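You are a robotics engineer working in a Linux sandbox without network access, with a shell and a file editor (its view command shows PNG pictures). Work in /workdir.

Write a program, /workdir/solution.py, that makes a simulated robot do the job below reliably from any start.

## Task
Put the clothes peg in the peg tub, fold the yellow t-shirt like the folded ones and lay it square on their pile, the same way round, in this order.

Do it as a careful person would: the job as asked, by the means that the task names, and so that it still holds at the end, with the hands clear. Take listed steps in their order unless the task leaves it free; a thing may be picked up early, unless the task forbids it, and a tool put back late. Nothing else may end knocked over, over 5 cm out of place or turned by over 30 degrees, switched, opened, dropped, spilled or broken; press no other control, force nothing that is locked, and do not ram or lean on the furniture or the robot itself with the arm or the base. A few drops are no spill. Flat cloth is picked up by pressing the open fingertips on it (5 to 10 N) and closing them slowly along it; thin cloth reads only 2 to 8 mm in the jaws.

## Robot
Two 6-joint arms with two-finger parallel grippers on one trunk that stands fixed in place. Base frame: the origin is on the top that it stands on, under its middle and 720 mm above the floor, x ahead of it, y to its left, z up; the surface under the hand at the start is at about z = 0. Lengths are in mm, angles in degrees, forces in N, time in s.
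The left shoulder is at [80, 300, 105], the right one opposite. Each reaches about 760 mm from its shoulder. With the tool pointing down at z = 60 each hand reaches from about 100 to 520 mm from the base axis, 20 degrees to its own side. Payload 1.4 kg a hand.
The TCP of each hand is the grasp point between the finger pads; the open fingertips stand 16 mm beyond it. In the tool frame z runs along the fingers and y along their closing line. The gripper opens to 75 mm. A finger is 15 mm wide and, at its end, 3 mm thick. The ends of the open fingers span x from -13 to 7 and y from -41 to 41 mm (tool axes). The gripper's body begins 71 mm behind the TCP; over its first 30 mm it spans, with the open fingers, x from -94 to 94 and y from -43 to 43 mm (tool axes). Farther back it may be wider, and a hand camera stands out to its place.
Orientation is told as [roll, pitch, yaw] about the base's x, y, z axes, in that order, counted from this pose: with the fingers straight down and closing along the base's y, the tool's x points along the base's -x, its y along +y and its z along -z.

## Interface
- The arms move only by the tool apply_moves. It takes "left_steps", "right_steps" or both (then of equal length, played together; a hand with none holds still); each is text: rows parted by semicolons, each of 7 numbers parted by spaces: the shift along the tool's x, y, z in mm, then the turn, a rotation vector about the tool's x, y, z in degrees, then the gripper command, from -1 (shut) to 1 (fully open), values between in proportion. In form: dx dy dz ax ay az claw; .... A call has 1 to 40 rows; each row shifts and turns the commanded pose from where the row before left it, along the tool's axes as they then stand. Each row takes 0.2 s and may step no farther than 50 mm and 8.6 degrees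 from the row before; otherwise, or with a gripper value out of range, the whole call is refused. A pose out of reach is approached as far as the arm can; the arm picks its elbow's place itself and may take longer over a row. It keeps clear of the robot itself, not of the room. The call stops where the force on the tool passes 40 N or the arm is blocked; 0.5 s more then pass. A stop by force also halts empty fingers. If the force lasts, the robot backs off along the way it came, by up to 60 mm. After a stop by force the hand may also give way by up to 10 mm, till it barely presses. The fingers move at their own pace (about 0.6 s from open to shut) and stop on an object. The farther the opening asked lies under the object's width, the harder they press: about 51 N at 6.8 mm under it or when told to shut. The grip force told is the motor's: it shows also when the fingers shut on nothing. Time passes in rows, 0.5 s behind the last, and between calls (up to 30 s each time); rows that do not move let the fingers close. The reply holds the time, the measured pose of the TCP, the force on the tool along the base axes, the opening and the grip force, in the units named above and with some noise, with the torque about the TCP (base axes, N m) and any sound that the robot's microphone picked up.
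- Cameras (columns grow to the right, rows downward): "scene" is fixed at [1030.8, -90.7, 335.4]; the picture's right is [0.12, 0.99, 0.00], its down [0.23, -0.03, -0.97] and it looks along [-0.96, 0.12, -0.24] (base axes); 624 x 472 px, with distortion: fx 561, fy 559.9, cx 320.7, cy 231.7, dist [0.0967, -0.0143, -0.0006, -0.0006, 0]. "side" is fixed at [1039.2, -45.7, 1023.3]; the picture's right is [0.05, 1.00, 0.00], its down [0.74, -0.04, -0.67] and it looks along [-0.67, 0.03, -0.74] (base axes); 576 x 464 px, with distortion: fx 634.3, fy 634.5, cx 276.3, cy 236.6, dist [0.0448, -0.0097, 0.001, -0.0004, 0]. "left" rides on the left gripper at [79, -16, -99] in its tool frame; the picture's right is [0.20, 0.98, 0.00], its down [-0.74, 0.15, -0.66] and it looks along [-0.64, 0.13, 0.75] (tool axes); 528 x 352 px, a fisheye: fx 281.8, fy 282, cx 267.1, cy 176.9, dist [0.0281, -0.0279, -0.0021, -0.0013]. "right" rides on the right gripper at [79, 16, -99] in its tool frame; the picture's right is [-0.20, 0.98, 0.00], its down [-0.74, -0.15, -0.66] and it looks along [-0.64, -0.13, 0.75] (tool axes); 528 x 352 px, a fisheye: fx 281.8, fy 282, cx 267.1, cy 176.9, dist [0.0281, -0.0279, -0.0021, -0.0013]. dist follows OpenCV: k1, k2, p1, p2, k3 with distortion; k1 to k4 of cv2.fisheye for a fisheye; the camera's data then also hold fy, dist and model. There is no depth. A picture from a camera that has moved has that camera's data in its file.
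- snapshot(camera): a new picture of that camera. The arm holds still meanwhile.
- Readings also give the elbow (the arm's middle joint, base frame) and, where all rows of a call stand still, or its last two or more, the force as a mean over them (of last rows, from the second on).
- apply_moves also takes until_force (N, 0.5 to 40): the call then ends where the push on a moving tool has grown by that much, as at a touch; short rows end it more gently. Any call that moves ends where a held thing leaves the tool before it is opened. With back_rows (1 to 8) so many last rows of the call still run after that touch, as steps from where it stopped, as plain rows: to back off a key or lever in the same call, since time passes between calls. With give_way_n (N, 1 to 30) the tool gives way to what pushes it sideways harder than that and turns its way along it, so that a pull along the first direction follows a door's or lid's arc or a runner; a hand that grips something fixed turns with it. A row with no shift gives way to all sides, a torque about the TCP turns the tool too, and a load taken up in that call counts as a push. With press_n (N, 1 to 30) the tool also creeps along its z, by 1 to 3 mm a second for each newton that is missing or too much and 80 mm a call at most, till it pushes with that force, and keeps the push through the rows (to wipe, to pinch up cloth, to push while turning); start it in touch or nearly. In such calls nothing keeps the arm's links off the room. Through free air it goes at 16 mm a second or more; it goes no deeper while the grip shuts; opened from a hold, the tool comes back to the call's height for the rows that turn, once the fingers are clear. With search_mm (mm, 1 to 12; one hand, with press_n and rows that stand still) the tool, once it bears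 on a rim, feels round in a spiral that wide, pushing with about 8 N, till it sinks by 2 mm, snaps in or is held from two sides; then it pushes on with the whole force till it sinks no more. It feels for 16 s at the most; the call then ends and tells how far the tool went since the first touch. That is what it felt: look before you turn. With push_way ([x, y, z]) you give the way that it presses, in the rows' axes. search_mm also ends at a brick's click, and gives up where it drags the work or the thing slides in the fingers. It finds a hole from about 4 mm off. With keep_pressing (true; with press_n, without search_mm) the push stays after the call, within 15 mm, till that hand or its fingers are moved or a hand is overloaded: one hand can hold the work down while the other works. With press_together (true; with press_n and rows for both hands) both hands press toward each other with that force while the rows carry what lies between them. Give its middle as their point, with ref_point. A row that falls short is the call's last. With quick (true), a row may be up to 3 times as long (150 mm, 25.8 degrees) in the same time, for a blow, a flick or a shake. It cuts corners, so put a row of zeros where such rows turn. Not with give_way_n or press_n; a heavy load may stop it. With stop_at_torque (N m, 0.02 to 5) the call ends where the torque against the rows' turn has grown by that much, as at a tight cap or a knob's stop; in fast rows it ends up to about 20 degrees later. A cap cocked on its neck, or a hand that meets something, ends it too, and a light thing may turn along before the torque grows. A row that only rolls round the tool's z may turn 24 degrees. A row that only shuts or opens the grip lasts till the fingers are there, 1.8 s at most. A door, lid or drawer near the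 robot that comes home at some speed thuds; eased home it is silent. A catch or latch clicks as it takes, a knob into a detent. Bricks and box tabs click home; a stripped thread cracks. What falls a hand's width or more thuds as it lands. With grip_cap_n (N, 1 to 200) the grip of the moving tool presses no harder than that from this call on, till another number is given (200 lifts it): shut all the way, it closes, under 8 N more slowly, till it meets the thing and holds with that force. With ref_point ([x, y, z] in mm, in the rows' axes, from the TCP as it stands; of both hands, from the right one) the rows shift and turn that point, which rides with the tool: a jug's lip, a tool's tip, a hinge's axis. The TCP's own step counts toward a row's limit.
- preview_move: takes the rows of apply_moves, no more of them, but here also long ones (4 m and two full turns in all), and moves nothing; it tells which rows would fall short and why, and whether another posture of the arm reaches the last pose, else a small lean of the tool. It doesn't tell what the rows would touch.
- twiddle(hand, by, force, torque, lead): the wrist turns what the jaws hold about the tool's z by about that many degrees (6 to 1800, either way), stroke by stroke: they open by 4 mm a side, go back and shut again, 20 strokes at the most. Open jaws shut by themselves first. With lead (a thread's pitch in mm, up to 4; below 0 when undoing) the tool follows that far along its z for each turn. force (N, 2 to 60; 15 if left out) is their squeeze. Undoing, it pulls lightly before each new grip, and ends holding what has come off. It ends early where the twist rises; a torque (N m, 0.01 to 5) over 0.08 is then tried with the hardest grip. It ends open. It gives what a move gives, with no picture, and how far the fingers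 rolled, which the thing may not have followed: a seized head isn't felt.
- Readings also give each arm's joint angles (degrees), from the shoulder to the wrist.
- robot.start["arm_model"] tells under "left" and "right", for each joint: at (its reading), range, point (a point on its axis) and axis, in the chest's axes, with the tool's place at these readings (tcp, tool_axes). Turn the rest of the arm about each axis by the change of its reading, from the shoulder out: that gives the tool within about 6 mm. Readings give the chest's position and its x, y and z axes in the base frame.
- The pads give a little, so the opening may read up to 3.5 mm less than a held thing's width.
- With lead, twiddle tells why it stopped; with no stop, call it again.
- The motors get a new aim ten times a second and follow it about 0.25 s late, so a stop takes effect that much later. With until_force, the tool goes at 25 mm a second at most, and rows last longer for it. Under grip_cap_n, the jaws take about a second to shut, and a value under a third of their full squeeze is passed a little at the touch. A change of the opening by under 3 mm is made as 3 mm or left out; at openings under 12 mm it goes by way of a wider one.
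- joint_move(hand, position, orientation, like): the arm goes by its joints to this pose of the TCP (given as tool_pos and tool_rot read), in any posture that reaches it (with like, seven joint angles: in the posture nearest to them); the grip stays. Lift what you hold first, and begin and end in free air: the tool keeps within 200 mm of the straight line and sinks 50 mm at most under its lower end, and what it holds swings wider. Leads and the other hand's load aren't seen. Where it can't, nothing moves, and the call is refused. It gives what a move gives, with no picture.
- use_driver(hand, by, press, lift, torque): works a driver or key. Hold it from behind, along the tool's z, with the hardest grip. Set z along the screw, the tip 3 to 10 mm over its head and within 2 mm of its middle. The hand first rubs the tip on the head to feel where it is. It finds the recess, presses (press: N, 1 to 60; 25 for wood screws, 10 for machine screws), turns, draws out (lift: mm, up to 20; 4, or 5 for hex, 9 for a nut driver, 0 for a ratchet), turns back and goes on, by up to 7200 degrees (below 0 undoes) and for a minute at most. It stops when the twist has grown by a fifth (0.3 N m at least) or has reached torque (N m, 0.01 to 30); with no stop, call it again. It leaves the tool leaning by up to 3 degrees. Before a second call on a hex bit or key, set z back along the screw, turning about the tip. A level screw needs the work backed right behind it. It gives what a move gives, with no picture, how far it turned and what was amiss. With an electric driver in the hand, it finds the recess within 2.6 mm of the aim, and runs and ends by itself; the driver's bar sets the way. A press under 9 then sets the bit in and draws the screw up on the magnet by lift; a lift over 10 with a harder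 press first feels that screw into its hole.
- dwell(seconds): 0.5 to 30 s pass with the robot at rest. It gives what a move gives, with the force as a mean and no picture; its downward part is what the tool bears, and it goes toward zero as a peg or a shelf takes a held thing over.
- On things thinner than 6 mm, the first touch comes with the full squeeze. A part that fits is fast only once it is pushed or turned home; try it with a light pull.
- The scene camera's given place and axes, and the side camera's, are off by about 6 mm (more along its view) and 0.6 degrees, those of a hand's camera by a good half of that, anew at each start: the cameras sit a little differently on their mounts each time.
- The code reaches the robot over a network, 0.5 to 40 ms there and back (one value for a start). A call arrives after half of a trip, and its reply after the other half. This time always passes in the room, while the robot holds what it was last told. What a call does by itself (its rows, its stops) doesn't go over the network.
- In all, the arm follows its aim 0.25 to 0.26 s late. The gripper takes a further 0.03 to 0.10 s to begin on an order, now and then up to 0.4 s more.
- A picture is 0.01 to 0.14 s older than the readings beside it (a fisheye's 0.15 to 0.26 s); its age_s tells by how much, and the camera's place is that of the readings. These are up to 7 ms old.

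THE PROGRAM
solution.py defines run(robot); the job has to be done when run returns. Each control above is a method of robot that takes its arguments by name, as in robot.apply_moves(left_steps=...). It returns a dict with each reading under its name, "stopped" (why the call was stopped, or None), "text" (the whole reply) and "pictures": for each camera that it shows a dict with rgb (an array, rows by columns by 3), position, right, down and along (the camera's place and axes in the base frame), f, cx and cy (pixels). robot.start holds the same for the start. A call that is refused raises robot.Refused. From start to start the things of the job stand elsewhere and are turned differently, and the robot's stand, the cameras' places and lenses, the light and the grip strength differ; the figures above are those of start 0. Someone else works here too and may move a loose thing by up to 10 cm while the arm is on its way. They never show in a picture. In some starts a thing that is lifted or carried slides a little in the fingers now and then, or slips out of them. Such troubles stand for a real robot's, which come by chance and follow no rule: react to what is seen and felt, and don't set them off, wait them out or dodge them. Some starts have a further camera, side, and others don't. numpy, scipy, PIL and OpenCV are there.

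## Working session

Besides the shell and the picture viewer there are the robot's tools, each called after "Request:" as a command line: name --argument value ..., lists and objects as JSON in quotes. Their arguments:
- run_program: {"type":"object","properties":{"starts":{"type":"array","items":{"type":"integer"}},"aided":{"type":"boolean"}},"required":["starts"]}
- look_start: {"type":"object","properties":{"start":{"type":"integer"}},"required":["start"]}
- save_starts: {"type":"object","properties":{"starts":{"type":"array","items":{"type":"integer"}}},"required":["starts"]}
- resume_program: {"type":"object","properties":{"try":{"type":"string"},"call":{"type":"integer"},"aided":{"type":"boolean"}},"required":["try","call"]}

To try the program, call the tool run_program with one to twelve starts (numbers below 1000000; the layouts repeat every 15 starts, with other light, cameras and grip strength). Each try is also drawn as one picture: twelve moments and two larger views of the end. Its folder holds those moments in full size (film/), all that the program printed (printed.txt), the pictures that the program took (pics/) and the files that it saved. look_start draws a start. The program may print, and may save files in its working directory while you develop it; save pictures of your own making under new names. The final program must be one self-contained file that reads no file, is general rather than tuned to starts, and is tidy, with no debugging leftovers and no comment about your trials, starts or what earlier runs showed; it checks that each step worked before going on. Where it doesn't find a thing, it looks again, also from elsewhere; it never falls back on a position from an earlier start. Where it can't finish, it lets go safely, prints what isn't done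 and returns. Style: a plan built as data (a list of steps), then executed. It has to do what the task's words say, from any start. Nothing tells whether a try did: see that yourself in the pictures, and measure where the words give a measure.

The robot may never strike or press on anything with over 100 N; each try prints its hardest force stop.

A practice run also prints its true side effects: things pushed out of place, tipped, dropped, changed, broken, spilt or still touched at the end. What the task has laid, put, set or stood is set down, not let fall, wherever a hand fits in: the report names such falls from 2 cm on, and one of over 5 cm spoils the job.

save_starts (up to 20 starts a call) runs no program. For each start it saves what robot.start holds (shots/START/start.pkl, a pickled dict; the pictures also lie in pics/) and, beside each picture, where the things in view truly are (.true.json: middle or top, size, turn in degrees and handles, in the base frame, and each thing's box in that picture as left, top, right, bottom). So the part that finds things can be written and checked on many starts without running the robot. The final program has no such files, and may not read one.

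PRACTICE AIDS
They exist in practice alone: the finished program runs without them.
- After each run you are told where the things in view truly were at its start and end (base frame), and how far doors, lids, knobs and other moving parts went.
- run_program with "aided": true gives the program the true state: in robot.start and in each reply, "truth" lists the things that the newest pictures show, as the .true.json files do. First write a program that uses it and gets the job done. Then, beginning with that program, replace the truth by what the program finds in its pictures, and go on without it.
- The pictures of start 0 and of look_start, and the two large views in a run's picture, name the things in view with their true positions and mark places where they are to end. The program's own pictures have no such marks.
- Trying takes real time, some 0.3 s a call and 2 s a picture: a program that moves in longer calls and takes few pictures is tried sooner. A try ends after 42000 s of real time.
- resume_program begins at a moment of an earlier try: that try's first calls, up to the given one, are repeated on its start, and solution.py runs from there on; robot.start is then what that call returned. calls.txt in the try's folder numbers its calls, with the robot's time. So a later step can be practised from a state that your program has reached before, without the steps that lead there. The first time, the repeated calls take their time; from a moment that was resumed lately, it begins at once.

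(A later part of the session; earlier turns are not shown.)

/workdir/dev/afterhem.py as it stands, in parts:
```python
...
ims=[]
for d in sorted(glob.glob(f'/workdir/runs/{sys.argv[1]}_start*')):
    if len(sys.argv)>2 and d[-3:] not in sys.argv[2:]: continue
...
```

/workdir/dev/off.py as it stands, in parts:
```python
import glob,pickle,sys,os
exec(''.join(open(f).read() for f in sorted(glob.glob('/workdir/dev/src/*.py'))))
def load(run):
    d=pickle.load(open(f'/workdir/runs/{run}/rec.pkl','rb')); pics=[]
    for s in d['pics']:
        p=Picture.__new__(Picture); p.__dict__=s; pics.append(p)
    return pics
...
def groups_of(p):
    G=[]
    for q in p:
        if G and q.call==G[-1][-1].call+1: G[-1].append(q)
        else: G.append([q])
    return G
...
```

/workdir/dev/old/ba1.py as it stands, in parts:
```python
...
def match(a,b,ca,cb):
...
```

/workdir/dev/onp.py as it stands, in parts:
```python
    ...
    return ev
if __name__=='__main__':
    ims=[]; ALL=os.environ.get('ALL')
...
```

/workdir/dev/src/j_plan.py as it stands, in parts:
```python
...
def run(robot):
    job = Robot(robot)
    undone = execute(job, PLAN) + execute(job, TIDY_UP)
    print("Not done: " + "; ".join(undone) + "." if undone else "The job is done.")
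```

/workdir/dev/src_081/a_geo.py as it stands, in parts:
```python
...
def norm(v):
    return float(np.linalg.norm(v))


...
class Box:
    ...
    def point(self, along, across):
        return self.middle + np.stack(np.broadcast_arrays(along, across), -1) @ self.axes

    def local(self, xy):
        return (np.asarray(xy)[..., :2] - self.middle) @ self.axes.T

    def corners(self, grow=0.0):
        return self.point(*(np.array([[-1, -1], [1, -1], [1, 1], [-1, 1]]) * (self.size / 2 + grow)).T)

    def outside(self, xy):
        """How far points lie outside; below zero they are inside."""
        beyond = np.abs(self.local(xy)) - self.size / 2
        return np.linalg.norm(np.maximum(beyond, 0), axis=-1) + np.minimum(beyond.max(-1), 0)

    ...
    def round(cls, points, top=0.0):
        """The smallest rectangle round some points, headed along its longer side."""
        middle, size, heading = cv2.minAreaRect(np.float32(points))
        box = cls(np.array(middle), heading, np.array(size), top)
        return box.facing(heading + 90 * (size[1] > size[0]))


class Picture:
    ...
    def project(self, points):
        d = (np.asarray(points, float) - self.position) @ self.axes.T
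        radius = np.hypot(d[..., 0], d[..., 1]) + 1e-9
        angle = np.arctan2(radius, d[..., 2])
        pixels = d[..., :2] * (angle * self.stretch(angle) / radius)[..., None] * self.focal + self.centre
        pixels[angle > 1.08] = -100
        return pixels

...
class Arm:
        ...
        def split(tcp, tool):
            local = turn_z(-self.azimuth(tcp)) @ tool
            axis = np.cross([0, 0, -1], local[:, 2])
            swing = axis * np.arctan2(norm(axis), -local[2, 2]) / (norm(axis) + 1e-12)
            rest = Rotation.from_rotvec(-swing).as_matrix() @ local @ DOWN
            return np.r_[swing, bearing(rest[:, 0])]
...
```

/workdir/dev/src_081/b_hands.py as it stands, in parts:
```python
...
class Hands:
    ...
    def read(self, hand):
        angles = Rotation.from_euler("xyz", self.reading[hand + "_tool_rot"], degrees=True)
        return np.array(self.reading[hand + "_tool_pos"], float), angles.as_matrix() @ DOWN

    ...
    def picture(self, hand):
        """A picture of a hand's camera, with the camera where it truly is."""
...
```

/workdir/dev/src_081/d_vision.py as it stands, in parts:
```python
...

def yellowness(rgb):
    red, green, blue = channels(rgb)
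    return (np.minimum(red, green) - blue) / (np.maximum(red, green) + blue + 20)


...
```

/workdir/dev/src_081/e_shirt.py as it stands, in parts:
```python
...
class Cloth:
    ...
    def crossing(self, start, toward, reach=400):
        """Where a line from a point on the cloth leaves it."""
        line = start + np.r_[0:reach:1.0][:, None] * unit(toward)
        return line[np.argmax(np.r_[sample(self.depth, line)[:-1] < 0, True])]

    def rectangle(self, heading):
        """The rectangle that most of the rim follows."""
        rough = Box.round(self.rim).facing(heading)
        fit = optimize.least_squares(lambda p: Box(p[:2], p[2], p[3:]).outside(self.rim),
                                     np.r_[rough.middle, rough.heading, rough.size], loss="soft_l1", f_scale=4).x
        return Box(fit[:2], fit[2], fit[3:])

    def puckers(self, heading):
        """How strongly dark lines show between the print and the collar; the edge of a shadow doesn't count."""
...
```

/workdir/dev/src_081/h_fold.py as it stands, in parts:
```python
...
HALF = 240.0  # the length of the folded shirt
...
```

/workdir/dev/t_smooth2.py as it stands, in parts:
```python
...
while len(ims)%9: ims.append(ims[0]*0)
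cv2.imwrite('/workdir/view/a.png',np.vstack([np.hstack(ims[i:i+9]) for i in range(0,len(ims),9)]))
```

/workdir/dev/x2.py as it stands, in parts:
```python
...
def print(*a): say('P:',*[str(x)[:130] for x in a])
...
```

View /workdir/runs/081_start304/film.png

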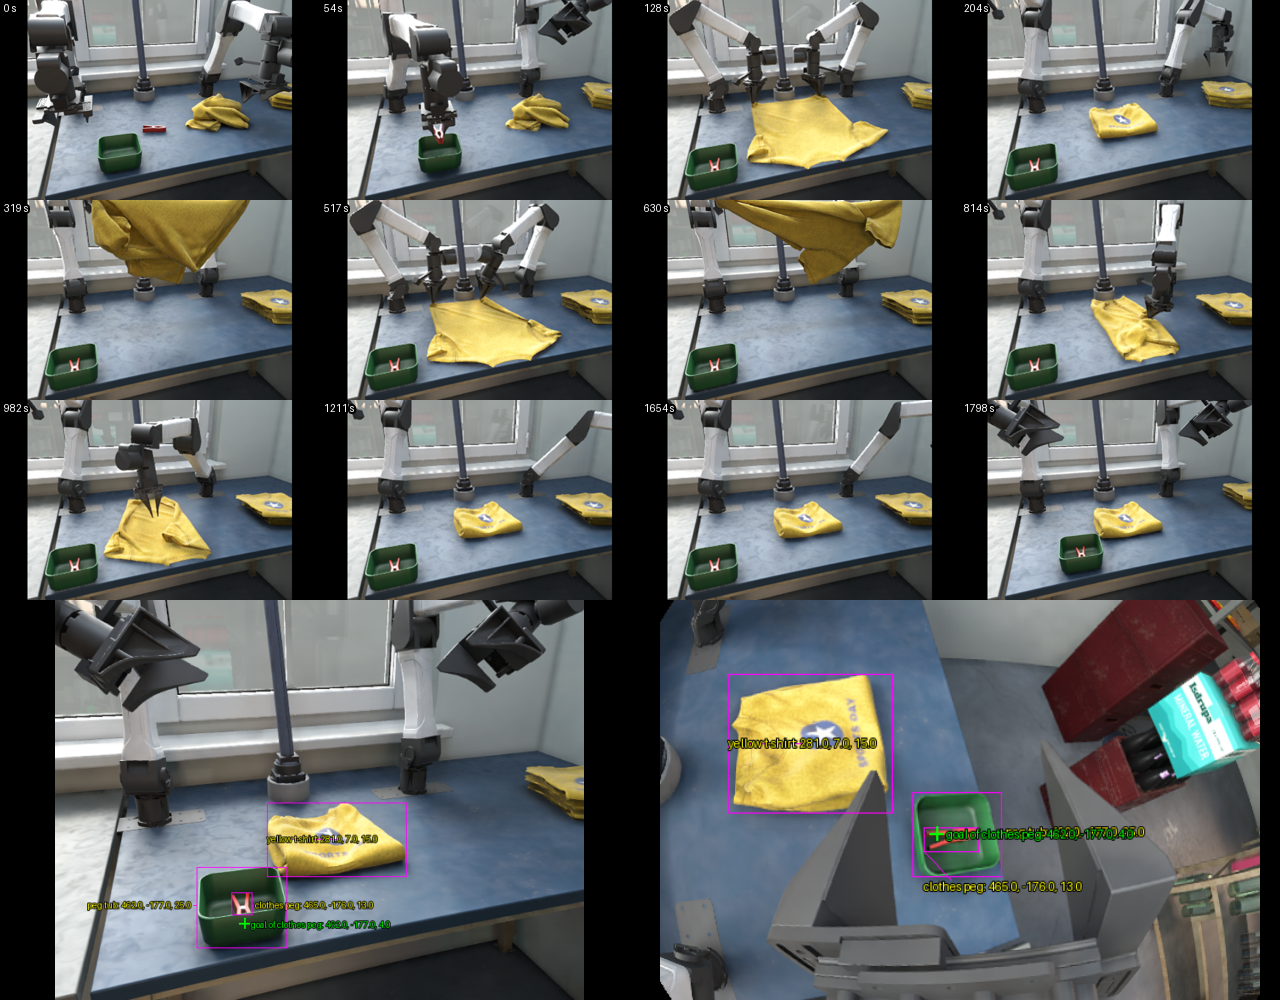

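```bash
cd /workdir; cat dev/off.py | head -40; cat > dev/plainv.py <<'EOF'
# plainv.py RUN [starts]: last picture of the left hand (the pile), turned to a top view
import sys,glob,json,re,os,numpy as np,cv2
ns={}; exec(''.join(open(f).read() for f in sorted(glob.glob('/workdir/dev/src/*.py'))),ns)
def pic(f):
    d=json.load(open(f[:-3]+'json')); d['rgb']=cv2.imread(f)[...,::-1]; return ns['Picture'](d)
def top(f,z=85,half=175,res=.85,at=None):
    p=pic(f); H,W=p.rgb.shape[:2]
    def ortho(c,half,res):
        u=np.r_[-half:half:res]; X,Y=np.meshgrid(c[0]-u,c[1]-u,indexing='ij')
        px=np.float32(p.project(np.dstack([X,Y,0*X+z]))); return cv2.remap(p.rgb,px,None,cv2.INTER_CUBIC),X,Y
    if at is None:
        im,X,Y=ortho(p.position[:2],190,3); m=ns['yellowness'](im)>ns['YELLOW'][1]*1.3
        at=np.array([X[m].mean(),Y[m].mean()]) if m.any() else p.position[:2]
    return np.ascontiguousarray(ortho(at,half,res)[0][...,::-1])
if __name__=='__main__':
    ims=[]; C=int(os.environ.get('C',4))
    for d in sorted(glob.glob(f'/workdir/runs/{sys.argv[1]}_start*')):
        s=d.split('start')[1]
        if sys.argv[2:] and s not in sys.argv[2:]: continue
        fs=sorted(glob.glob(d+'/pics/*_left.png'),key=lambda f:int(os.path.basename(f).split('_')[0]))
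        im=top(fs[int(os.environ.get('K',-1))],res=float(os.environ.get('R',.85))); cv2.putText(im,s,(5,18),0,.6,(255,255,255),2); ims.append(im)
    while len(ims)%C: ims.append(ims[0]*0)
    cv2.imwrite('/workdir/view/a.png',np.vstack([np.hstack(ims[i:i+C]) for i in range(0,len(ims),C)]))
EOF
python3 dev/plainv.py 081
```

```text
import glob,pickle,sys,os
exec(''.join(open(f).read() for f in sorted(glob.glob('/workdir/dev/src/*.py'))))
def load(run):
    d=pickle.load(open(f'/workdir/runs/{run}/rec.pkl','rb')); pics=[]
    for s in d['pics']:
        p=Picture.__new__(Picture); p.__dict__=s; pics.append(p)
    return pics
def ortho(pics,x0=40,x1=640,y0=-340,y1=340,z=3,res=1.0,marks=True,each=False):
    X,Y=np.meshgrid(np.arange(x0,x1,res),np.arange(y0,y1,res),indexing='ij'); P=np.dstack([X,Y,np.full(X.shape,z)])
    out=np.zeros((*X.shape,3),np.uint8); best=np.full(X.shape,1e9)
    for p in pics:
        px=np.float32(p.project(P)); s=cv2.remap(np.float32(p.free),px,None,cv2.INTER_LINEAR)>.99
        d=np.linalg.norm(P-p.position,axis=-1); d=d*d/(p.position[2]-z); s&=d<best; best[s]=d[s]
        out[s]=cv2.remap(p.rgb,px,None,cv2.INTER_CUBIC)[s]
    im=out[...,::-1].copy(); c=lambda q:(int((q[1]-y0)/res),int((q[0]-x0)/res))
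    for x in range(0,701,100):
        for y in range(-700,801,100): cv2.circle(im,c((x,y)),2,(255,255,255) if x!=300 and y else (0,0,0),-1)
    t=getattr(pics[-1],'truth',{}).get('yellow t-shirt')
    if t and marks:
        for i,q in enumerate(t['own_corners']+[t['neck']]): cv2.circle(im,c(q),3,(0,0,255),-1); cv2.putText(im,str(i),c(q),0,.5,(0,0,255))
    return im
def groups_of(p):
    G=[]
    for q in p:
        if G and q.call==G[-1][-1].call+1: G[-1].append(q)
        else: G.append([q])
    return G
def boxes(run): return {k:Box(**v) for k,v in pickle.load(open(f'/workdir/runs/{run}/rec.pkl','rb'))['boxes'].items()}
I=lambda v:np.round(v).astype(int).tolist()
def draw(im,pts,x0,y0,res,col,closed=True): cv2.polylines(im,[np.int32(np.c_[(pts[:,1]-y0)/res,(pts[:,0]-x0)/res])],closed,col,1)
def arms_of(run):
    st=pickle.load(open(sorted(glob.glob(f'/workdir/runs/{run}/state_*'))[0],'rb')); A={h:Arm(st['start']['arm_model'][h],np.array(st['start']['chest position'])) for h in HANDS}
    for h in HANDS: A[h].errors=st['errors'][h]
    return A
```

View /workdir/view/a.png

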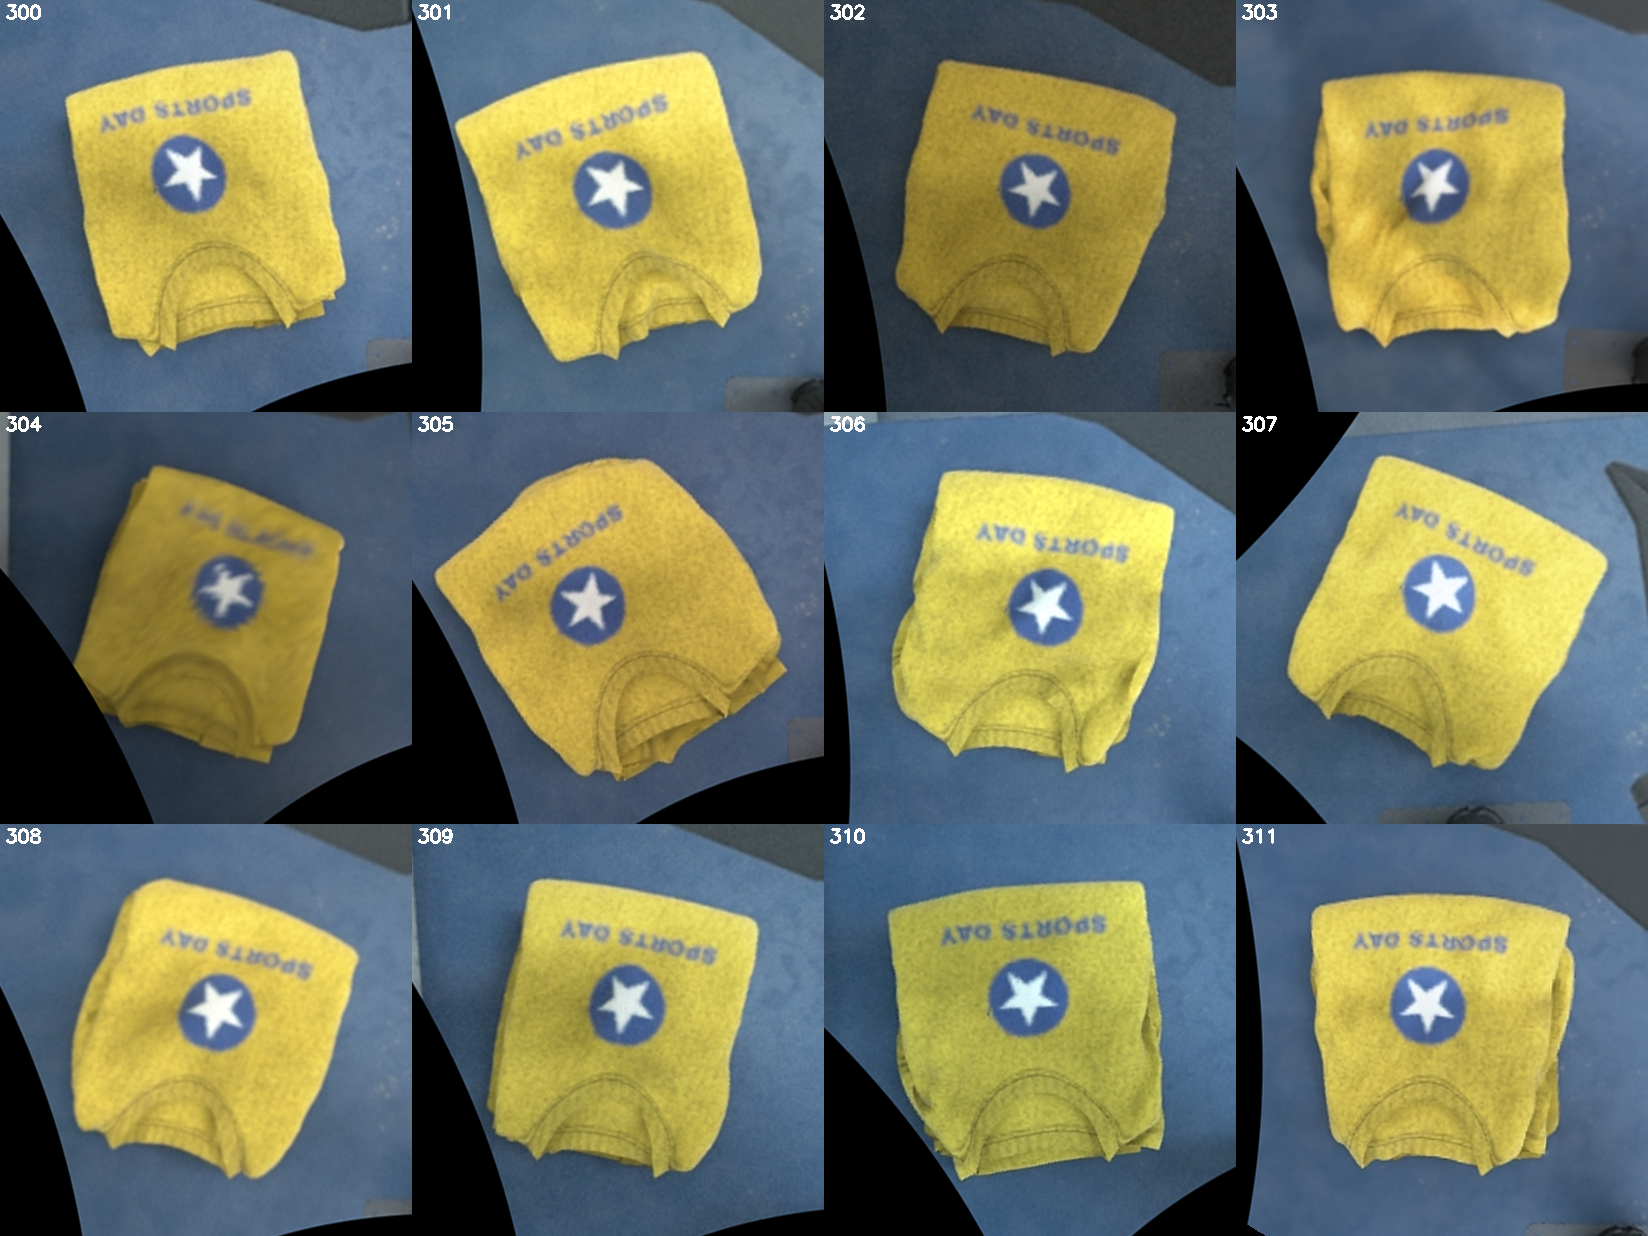

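```bash
cd /workdir; cat > dev/plainm.py <<'EOF'
# plainm.py RUN [starts]: the shirt on the pile against the bare pile seen just before the lay (raw camera poses, same posture)
exec(open('/workdir/dev/plainv.py').read().split("if __name__")[0])
from dataclasses import replace
Box,Cloth,GRID=ns['Box'],ns['Cloth'],ns['GRID']
TABLE=Box(np.array([300.,100]),0.,np.array([900.,1700]))
def cloth(f,z):
    p=pic(f); p.free=np.ones(p.rgb.shape[:2],bool); p.free[int(.83*352):]=0
    return Cloth([p],TABLE,None,z,p.position[:2])
I=lambda v:np.round(v).astype(int).tolist()
ims=[]
for d in sorted(glob.glob(f'/workdir/runs/{sys.argv[1]}_start*')):
    s=d.split('start')[1]
    if sys.argv[2:] and s not in sys.argv[2:]: continue
    if 'The job is done' not in open(d+'/printed.txt').read(): continue
    fs=sorted(glob.glob(d+'/pics/*_left.png'),key=lambda f:int(os.path.basename(f).split('_')[0]))
    pos=np.array([json.load(open(f[:-3]+'json'))['position'] for f in fs])
    k=max(i for i in range(2,len(fs)) if pos[i-1][1]<130 and abs(pos[i][1]-pos[i-2][1])<60 and pos[i][1]>150 and pos[i-1][2]>380 and pos[i][2]-pos[i-2][2]>8)
    bare,pack,on=cloth(fs[k-2],62),cloth(fs[k-1],18),cloth(fs[k],80)
    r=bare.rectangle(-10); slab=replace(r,middle=bare.badge-ns['BADGE']@r.axes)
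    b=slab.local(bare.rim); o=slab.local(on.rim); q=on.rectangle(slab.heading); pr=pack.rectangle(0)
    corner=[np.linalg.norm(on.rim-c,axis=1).min() for c in q.corners()]
    print(s,'slab',I(np.ptp(b,axis=0)),'shirt',I(np.ptp(o,axis=0)),'edges near/right',I(o.min(0)-b.min(0)),'far/left',I(o.max(0)-b.max(0)),'turn',round(q.heading-slab.heading),'out',round(q.outside(on.rim).max()),'corners',I(corner),'pack',I(pr.size),I([np.linalg.norm(pack.rim-c,axis=1).min() for c in pr.corners()]),'badge',I(slab.local(on.badge)),'puck %.1f %.1f'%(pack.puckers(pr.heading),on.puckers(slab.heading)))
    row=[]
    for c,fr,z in (pack,pr,18),(on,slab,80):
        u=np.r_[-150:150:1.]; A,B=np.meshgrid(-u,-u,indexing='ij')
        im=np.ascontiguousarray(cv2.remap(c.picture.rgb,np.float32(c.picture.project(np.dstack([fr.point(A,B),0*A+z]))),None,cv2.INTER_CUBIC)[...,::-1])
        if c is on: cv2.polylines(im,[np.int32(150-b[:,::-1])],True,(0,0,255),1)
        cv2.putText(im,s,(5,18),0,.6,(255,255,255),2); ims.append(im)
C=6
while len(ims)%C: ims.append(ims[0]*0)
cv2.imwrite('/workdir/view/a.png',np.vstack([np.hstack(ims[i:i+C]) for i in range(0,len(ims),C)]))
EOF
python3 dev/plainm.py 081
```

```text
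300 slab [228, 240] shirt [240, 234] edges near/right [-3, -3] far/left [9, -9] turn 3 out 6 corners [14, 7, 28, 19] pack [233, 205] [12, 6, 4, 22] badge [30, 17] puck 8.7 7.8
301 slab [235, 210] shirt [242, 227] edges near/right [-6, 1] far/left [0, 18] turn 2 out 11 corners [18, 11, 14, 18] pack [236, 221] [18, 3, 6, 19] badge [13, 8] puck 10.2 11.7
302 slab [221, 198] shirt [231, 218] edges near/right [-10, -15] far/left [1, 4] turn 0 out 9 corners [21, 10, 8, 20] pack [223, 212] [28, 4, 9, 17] badge [13, -7] puck 7.4 7.1
303 slab [227, 207] shirt [232, 222] edges near/right [-5, -6] far/left [-1, 9] turn 1 out 11 corners [13, 14, 7, 13] pack [219, 211] [21, 7, 5, 17] badge [12, 3] puck 12.7 8.6
305 slab [231, 212] shirt [270, 243] edges near/right [-25, -7] far/left [14, 25] turn 9 out 11 corners [19, 32, 37, 27] pack [233, 230] [28, 10, 6, 16] badge [10, 25] puck 10.0 11.8
306 slab [227, 204] shirt [249, 218] edges near/right [-10, -14] far/left [12, 1] turn 3 out 12 corners [17, 5, 14, 18] pack [232, 212] [17, 2, 13, 21] badge [14, -17] puck 7.7 10.8
307 slab [228, 204] shirt [234, 221] edges near/right [-4, -6] far/left [2, 11] turn -2 out 11 corners [15, 7, 9, 10] pack [227, 219] [23, 3, 6, 19] badge [19, 13] puck 10.6 9.3
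308 slab [229, 206] shirt [232, 217] edges near/right [-4, -6] far/left [-1, 6] turn -2 out 12 corners [16, 11, 17, 17] pack [218, 213] [17, 7, 19, 10] badge [12, -7] puck 6.4 9.5
309 slab [228, 207] shirt [234, 206] edges near/right [-1, -4] far/left [6, -5] turn 0 out 8 corners [13, 5, 11, 14] pack [236, 201] [5, 5, 8, 18] badge [23, -4] puck 6.6 9.0
310 slab [232, 209] shirt [248, 228] edges near/right [-6, -4] far/left [9, 15] turn 5 out 7 corners [9, 5, 10, 27] pack [240, 221] [8, 5, 8, 35] badge [27, 5] puck 7.2 9.8
311 slab [226, 204] shirt [237, 224] edges near/right [-7, -4] far/left [4, 16] turn 2 out 13 corners [15, 12, 8, 22] pack [228, 216] [19, 8, 5, 19] badge [23, 15] puck 8.0 8.7
```

View /workdir/view/a.png

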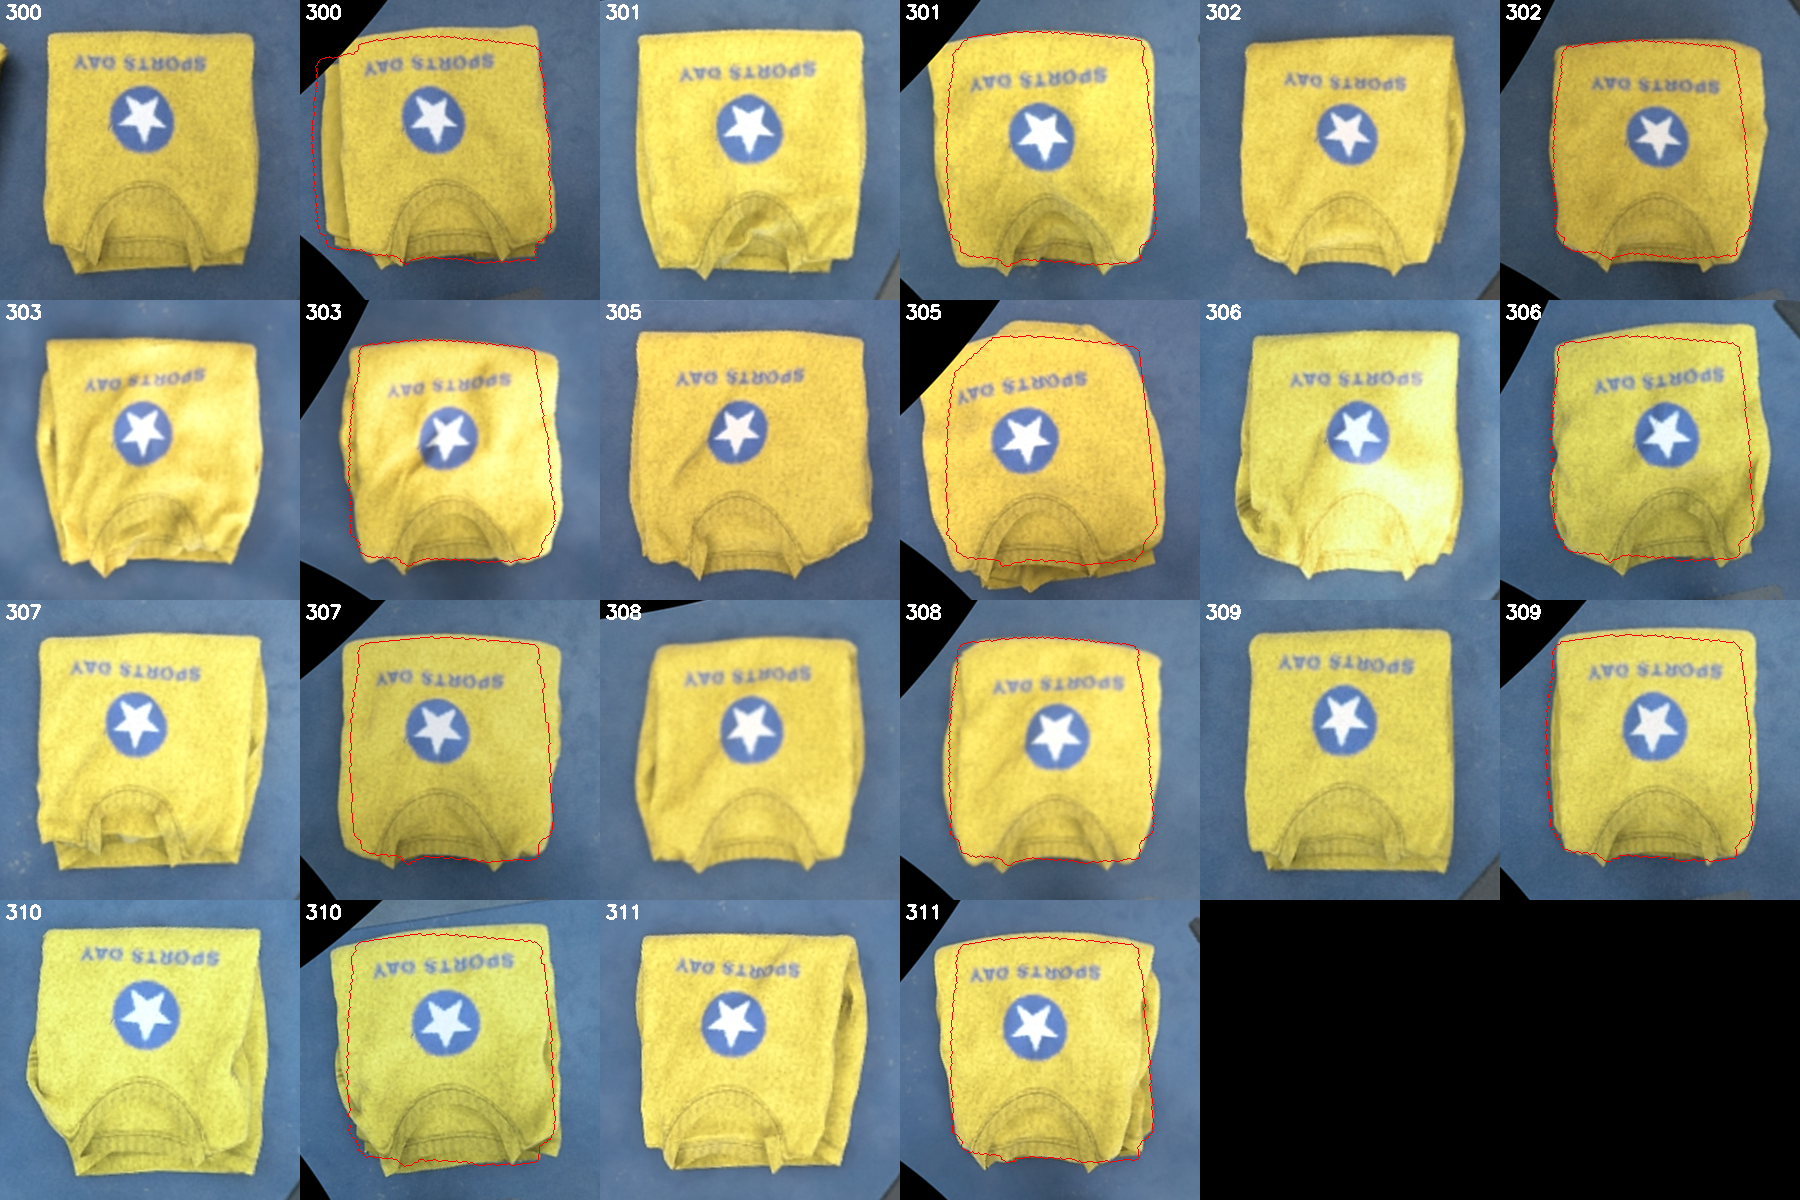

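```bash
cd /workdir; cat > dev/plainp.py <<'EOF'
# plainp.py RUN [starts]: every folded pack that check_pack looked at (raw camera poses), and the look before the fold
exec(open('/workdir/dev/plainm.py').read().split("ims=[]\nfor d")[0])
ims=[]
for d in sorted(glob.glob(f'/workdir/runs/{sys.argv[1]}_start*')):
    s=d.split('start')[1]
    if sys.argv[2:] and s not in sys.argv[2:]: continue
    fs=sorted(glob.glob(d+'/pics/*_left.png'),key=lambda f:int(os.path.basename(f).split('_')[0]))
    pos=np.array([json.load(open(f[:-3]+'json'))['position'] for f in fs]); num=[int(os.path.basename(f).split('_')[0]) for f in fs]
    for i in range(9,len(fs)):
        if not(abs(pos[i][1])<90 and pos[i][2]>390 and pos[i][2]<470 and os.path.exists(f'{d}/pics/{num[i-1]+1:03d}_right.png')): continue
        try: c=cloth(fs[i],18)
        except Exception: continue
        pr=c.rectangle(0)
        if c.badge is None or pr.size.max()>300: continue
        print(s,num[i],I(pr.size),'wide',round(np.ptp(pr.local(c.rim)[:,1])),'out',round(pr.outside(c.rim).max()),'badge',I(pr.local(c.badge)),'puck %.1f'%c.puckers(pr.heading))
        u=np.r_[-150:150:1.]; A,B=np.meshgrid(-u,-u,indexing='ij')
        im=np.ascontiguousarray(cv2.remap(c.picture.rgb,np.float32(c.picture.project(np.dstack([pr.point(A,B),0*A+18]))),None,cv2.INTER_CUBIC)[...,::-1])
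        cv2.putText(im,f'{s}:{num[i]}',(5,18),0,.6,(255,255,255),2); ims.append(im)
C=6
while len(ims)%C: ims.append(ims[0]*0)
cv2.imwrite('/workdir/view/a.png',np.vstack([np.hstack(ims[i:i+C]) for i in range(0,len(ims),C)]))
EOF
python3 dev/plainp.py 081 300 301 303 304 308 311
```

```text
300 183 [230, 223] wide 234 out 8 badge [37, 4] puck 7.4
300 427 [232, 205] wide 213 out 7 badge [30, 8] puck 8.5
301 183 [234, 210] wide 220 out 5 badge [25, 0] puck 11.9
301 328 [236, 221] wide 229 out 9 badge [20, 1] puck 10.4
303 191 [227, 217] wide 225 out 5 badge [26, -6] puck 14.7
303 310 [219, 211] wide 223 out 14 badge [17, 8] puck 12.4
304 172 [239, 215] wide 218 out 2 badge [29, -1] puck 7.8
304 468 [235, 218] wide 233 out 8 badge [29, 7] puck 21.2
304 855 [233, 222] wide 228 out 9 badge [24, 1] puck 7.9
308 177 [237, 203] wide 213 out 6 badge [45, 12] puck 7.3
308 296 [236, 209] wide 219 out 7 badge [38, 17] puck 8.5
308 407 [231, 216] wide 228 out 7 badge [31, 19] puck 12.7
308 688 [235, 212] wide 219 out 8 badge [37, 21] puck 7.2
308 804 [218, 213] wide 227 out 11 badge [19, -1] puck 6.9
311 237 [221, 202] wide 210 out 11 badge [19, 9] puck 14.4
311 431 [229, 217] wide 230 out 8 badge [26, 16] puck 7.8
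```

View /workdir/view/a.png

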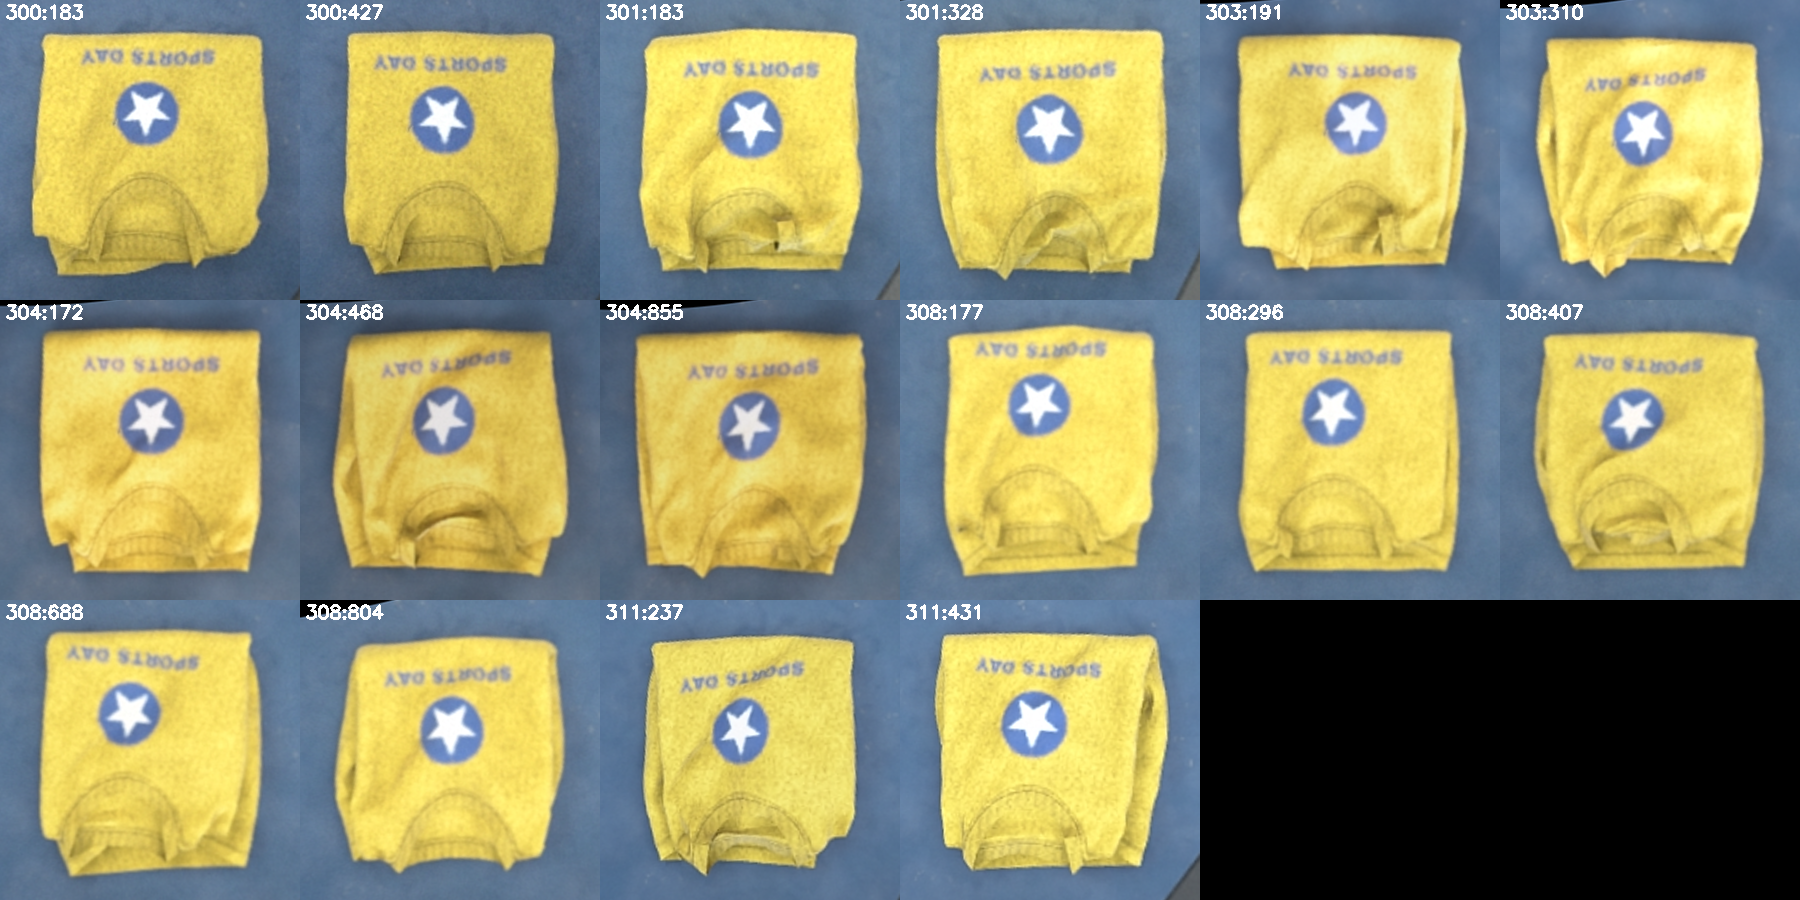

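```bash
cd /workdir; cat dev/harness.py | head -60; cat > dev/t_lower.py <<'EOF'
# how deep the nips of take_pack bit into the lower half, as seen before the fold
exec(open('/workdir/dev/off.py').read())
import re
for d in sorted(glob.glob('/workdir/runs/07[057]_*')+glob.glob('/workdir/runs/080_*')):
    run=os.path.basename(d)
    if not os.path.exists(d+'/rec.pkl'): continue
    L=open(d+'/log.txt').read().split('\n'); P=None
    for f in sorted(glob.glob(d+'/state_*_fold_in_half.pkl')):
        call=int(f.split('state_')[1].split('_')[0]); st=pickle.load(open(f,'rb'))
        J=st['job'] if 'job' in st else st
        P=P or load(run); G=groups_of(P)
        before=[g for g in G if len(g)==2 and g[0].call<call][-1]; after=[p for p in P if p.call>call][0]
        B=lambda v: v if isinstance(v,Box) else Box(**v)
        shirt,pack,table,pile=(B(J[k]) for k in('shirt','pack','table','pile'))
        c=Cloth(before,table,pile,7); lower=J['under']
        foot=shirt.local(c.crossing(shirt.point(HALF,0),shirt.heading+180))[0]
        e=[shirt.local(c.crossing(shirt.point(foot+50,0),shirt.heading+s*90))[1] for s in(1,-1)]
        t0,t1=(shirt.local(np.array(p.truth['yellow t-shirt']['own_corners'])[:2,:2]) for p in(before[0],after))
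        # the nip that followed
        res=''; started=False
        for i,l in enumerate(L):
            m=re.match(r'\[(\d+) ',l)
            if m and int(m[1])>call:
                if ' draw_on ' in l or ' take_far_end ' in l: break
                m=re.search(r'\] (take_pack|lay_on_pile) \|l \[(-?\d+),(-?\d+),(\d+)\].*op([\d.]+) \|r \[(-?\d+),(-?\d+),.*op([\d.]+)',l)
                m0=re.search(r'nip \|l \[(-?\d+),(-?\d+),(-?\d+)\].*op([\d.]+) \|r \[(-?\d+),(-?\d+),.*op([\d.]+)',l)
                if m0 and float(m0[4])<30:
                    tips=shirt.local(np.array([[m0[1],m0[2]],[m0[5],m0[6]]],float)); res=f"tips {I(tips[:,1])} bite {I([e[0]-tips[0,1],tips[1,1]-e[1]])} op {m0[4]}/{m0[7]}"; started=True
                elif m and started: res+=f' -> {m[5]}/{m[8]}'; break
        print(run[:3],run[-3:],'edges',I(e),'drift',I((t1-t0)[:,1]),res)
EOF
python3 dev/t_lower.py 2>&1 | tail -70
```

```text
# ---- dev harness: steps with saved states
RESUME=None
def pack(v): return ('Box',v.__dict__) if isinstance(v,Box) else v
def unpack(v): return Box(**v[1]) if isinstance(v,tuple) and len(v)==2 and isinstance(v[0],str) and v[0]=='Box' else v
def save_state(job,name):
    h=job.hands
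    st=dict(start={k:v for k,v in h.robot.start.items() if k in('arm_model','chest position')},errors={k:a.errors for k,a in h.arms.items()},
            command=h.command,settled=h.settled,lag=h.lag,aperture=h.aperture,mounts=h.mounts,ncall=NCALL[0],things=dict(THINGS),
            attrs={k:pack(v) for k,v in job.__dict__.items() if k not in('hands','pics','pictures')})
    pickle.dump(st,open(f'state_{NCALL[0]:03d}_{name}.pkl','wb'))
def make_job(robot,cls):
    if RESUME is None: return cls(Spy(robot))
    import base64,zlib
    st=pickle.loads(zlib.decompress(base64.b64decode(RESUME))); THINGS.update(st['things']); NCALL[0]=st['ncall']
    spy=Spy(robot,{**st['start'],**robot.start,'pictures':{h:dict(rgb=0,position=[0]*3,right=[0]*3,down=[0]*3,along=[0]*3,f=1,cx=1,cy=1) for h in HANDS}})
    if 'left_tool_pos' not in spy.start: spy.start.update({k:v for k,v in robot.dwell(seconds=0.5).items() if k!='pictures'}); NCALL[0]+=1; note(spy.start)
    job=cls(spy); h=job.hands
    for k in HANDS: h.arms[k].errors=st['errors'][k]
    h.command,h.settled,h.lag,h.aperture,h.mounts=st['command'],st['settled'],st['lag'],st['aperture'],st['mounts']; job.__dict__.update({k:unpack(v) for k,v in st['attrs'].items()})
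    return job
def play(robot,steps):
    job=make_job(robot,Robot)
    try:
        for f in steps:
            say('==',f.__name__); f(job); save_state(job,f.__name__)
    except Exception:
        import traceback; say('FAILED',traceback.format_exc()[-700:])
    finally: dump(job)
Traceback (most recent call last):
  File "/workdir/dev/t_lower.py", line 14, in <module>
    shirt,pack,table,pile=(B(J[k]) for k in('shirt','pack','table','pile'))
    ^^^^^^^^^^^^^^^^^^^^^
  File "/workdir/dev/t_lower.py", line 14, in <genexpr>
    shirt,pack,table,pile=(B(J[k]) for k in('shirt','pack','table','pile'))
                             ~^^^
KeyError: 'shirt'
```

```bash
cd /workdir; sed -i "s/J=st\['job'\] if 'job' in st else st/J=st['attrs']/; s/B=lambda v: .*/B=lambda v: Box(**v[1])/" dev/t_lower.py; sed -i "s/^        P=P or load(run)/        if not J.get('pack'): continue\n        P=P or load(run)/" dev/t_lower.py; python3 dev/t_lower.py 2>&1 | tail -70
```

```text
070 180 edges [93, -98] drift [11, 15] tips [72, -51] bite [21, 47] op 8.5/7.5 -> 8.2/7.0
070 181 edges [96, -107] drift [-16, -7] tips [61, -66] bite [35, 41] op 7.2/8.7 -> 7.2/8.7
070 182 edges [92, -110] drift [4, 7] tips [52, -60] bite [40, 50] op 7.4/7.8 -> 6.9/7.6
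070 183 edges [98, -107] drift [-8, -5] tips [71, -70] bite [27, 37] op 7.0/7.0 -> 6.7/6.7
070 184 edges [97, -105] drift [-4, -3] tips [70, -59] bite [27, 46] op 6.4/8.6 -> 6.1/8.3
070 185 edges [101, -113] drift [10, 13] tips [66, -51] bite [35, 62] op 9.0/8.4 -> 8.6/8.0
070 190 edges [108, -75] drift [14, 14] 
070 191 edges [102, -117] drift [-7, 3] tips [66, -51] bite [36, 66] op 8.4/7.9 -> 8.2/7.4
070 192 edges [105, -97] drift [2, 7] tips [68, -86] bite [37, 11] op 8.4/7.0 -> 7.8/6.7
070 193 edges [107, -114] drift [1, 5] tips [72, -50] bite [35, 64] op 8.5/8.5 -> 8.3/8.3
070 194 edges [96, -109] drift [-8, 1] tips [58, -61] bite [38, 48] op 8.2/7.8 -> 7.5/7.5
075 195 edges [103, -114] drift [7, 12] 
075 195 edges [96, -99] drift [14, 13] tips [71, -48] bite [25, 51] op 8.3/7.7 -> 8.3/7.0
075 196 edges [91, -102] drift [23, 23] 
075 196 edges [105, -97] drift [4, 6] 
075 199 edges [93, -114] drift [-8, -7] tips [49, -70] bite [44, 44] op 8.8/7.9 -> 8.5/7.3
075 201 edges [84, -88] drift [6, 7] tips [57, -46] bite [27, 42] op 7.8/8.6 -> 7.4/8.2
075 202 edges [86, -115] drift [23, 19] tips [52, -48] bite [34, 67] op 10.0/8.0 -> 9.8/7.8
075 203 edges [86, -99] drift [16, 15] tips [61, -47] bite [25, 52] op 9.5/6.6 -> 9.2/6.2
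075 206 edges [90, -111] drift [-8, -5] tips [59, -74] bite [31, 37] op 7.0/6.8 -> 6.8/6.5
075 209 edges [102, -85] drift [-11, -13] 
075 209 edges [102, -95] drift [8, 8] tips [59, -68] bite [43, 27] op 8.3/5.1 -> 8.0/5.0
075 209 edges [89, -113] drift [30, 33] 
075 217 edges [102, -100] drift [-11, -10] 
075 217 edges [99, -90] drift [-1, 0] tips [52, -56] bite [47, 34] op 8.4/7.8 -> 8.1/7.6
075 220 edges [94, -109] drift [-10, -9] tips [45, -86] bite [49, 23] op 6.7/7.8 -> 5.2/7.0
077 226 edges [103, -101] drift [19, 13] 
077 226 edges [95, -95] drift [1, 7] tips [50, -56] bite [45, 39] op 8.9/7.4 -> 8.6/7.2
077 227 edges [110, -115] drift [2, -1] 
077 227 edges [102, -93] drift [-11, -7] 
077 227 edges [95, -90] drift [-1, 1] tips [54, -61] bite [41, 29] op 8.4/7.3 -> 8.1/6.8
077 228 edges [95, -95] drift [0, -4] 
077 228 edges [108, -97] drift [17, 19] tips [72, -74] bite [36, 23] op 8.6/8.9 -> 8.4/5.7
077 230 edges [91, -107] drift [19, 20] 
077 230 edges [107, -100] drift [9, 10] tips [73, -66] bite [34, 34] op 7.7/8.2 -> 7.5/4.4
077 230 edges [109, -103] drift [19, 17] tips [72, -58] bite [37, 45] op 8.0/4.9
077 230 edges [107, -95] drift [-7, -5] tips [58, -84] bite [49, 11] op 7.8/7.8 -> 7.7/4.1
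077 232 edges [86, -85] drift [-1, 3] tips [44, -58] bite [42, 27] op 6.8/7.0 -> 6.6/6.6
077 234 edges [107, -100] drift [25, 17] 
077 234 edges [104, -108] drift [19, 17] tips [77, -43] bite [27, 65] op 9.1/6.2 -> 8.8/6.0
077 235 edges [97, -103] drift [-14, -3] tips [82, -60] bite [15, 43] op 5.3/7.4 -> 5.0/7.2
077 239 edges [101, -100] drift [-17, -10] tips [54, -58] bite [47, 42] op 7.4/8.1 -> 6.8/7.8
077 241 edges [93, -89] drift [14, 17] tips [60, -51] bite [33, 38] op 8.6/6.9 -> 8.0/6.6
077 250 edges [101, -106] drift [-4, 4] tips [59, -71] bite [42, 35] op 8.1/4.7
077 250 edges [106, -110] drift [-12, -11] tips [55, -73] bite [51, 37] op 7.0/6.5 -> 6.8/6.5
077 254 edges [87, -80] drift [1, 3] 
077 254 edges [88, -96] drift [8, 8] tips [65, -51] bite [23, 45] op 8.1/6.0 -> 7.8/5.8
080 250 edges [75, -103] drift [0, 14] tips [68, -61] bite [7, 42] op 7.0/6.2 -> 6.5/4.9
080 256 edges [99, -98] drift [2, 0] 
080 256 edges [84, -104] drift [-5, -6] 
080 260 edges [91, -100] drift [1, 2] tips [58, -77] bite [33, 23] op 7.4/8.6 -> 7.2/7.4
080 262 edges [93, -102] drift [18, 16] 
080 262 edges [91, -110] drift [-5, -6] tips [49, -66] bite [42, 44] op 7.8/8.7 -> 7.2/8.4
080 265 edges [94, -123] drift [17, 20] 
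080 267 edges [85, -110] drift [6, 6] tips [55, -61] bite [30, 49] op 8.0/7.7 -> 7.7/7.0
080 269 edges [86, -94] drift [-3, -2] 
080 271 edges [97, -91] drift [10, 10] tips [60, -53] bite [37, 38] op 8.4/8.6 -> 8.2/8.4
080 277 edges [92, -99] drift [1, 0] 
080 277 edges [99, -103] drift [7, 7] tips [55, -51] bite [44, 52] op 8.5/6.9 -> 8.5/6.7
080 280 edges [99, -90] drift [6, 8] 
080 284 edges [89, -96] drift [-3, 1] tips [47, -62] bite [42, 34] op 6.7/7.7 -> 6.5/7.2
080 295 edges [96, -108] drift [0, 0] tips [52, -64] bite [44, 44] op 7.8/6.5 -> 7.5/6.2
```

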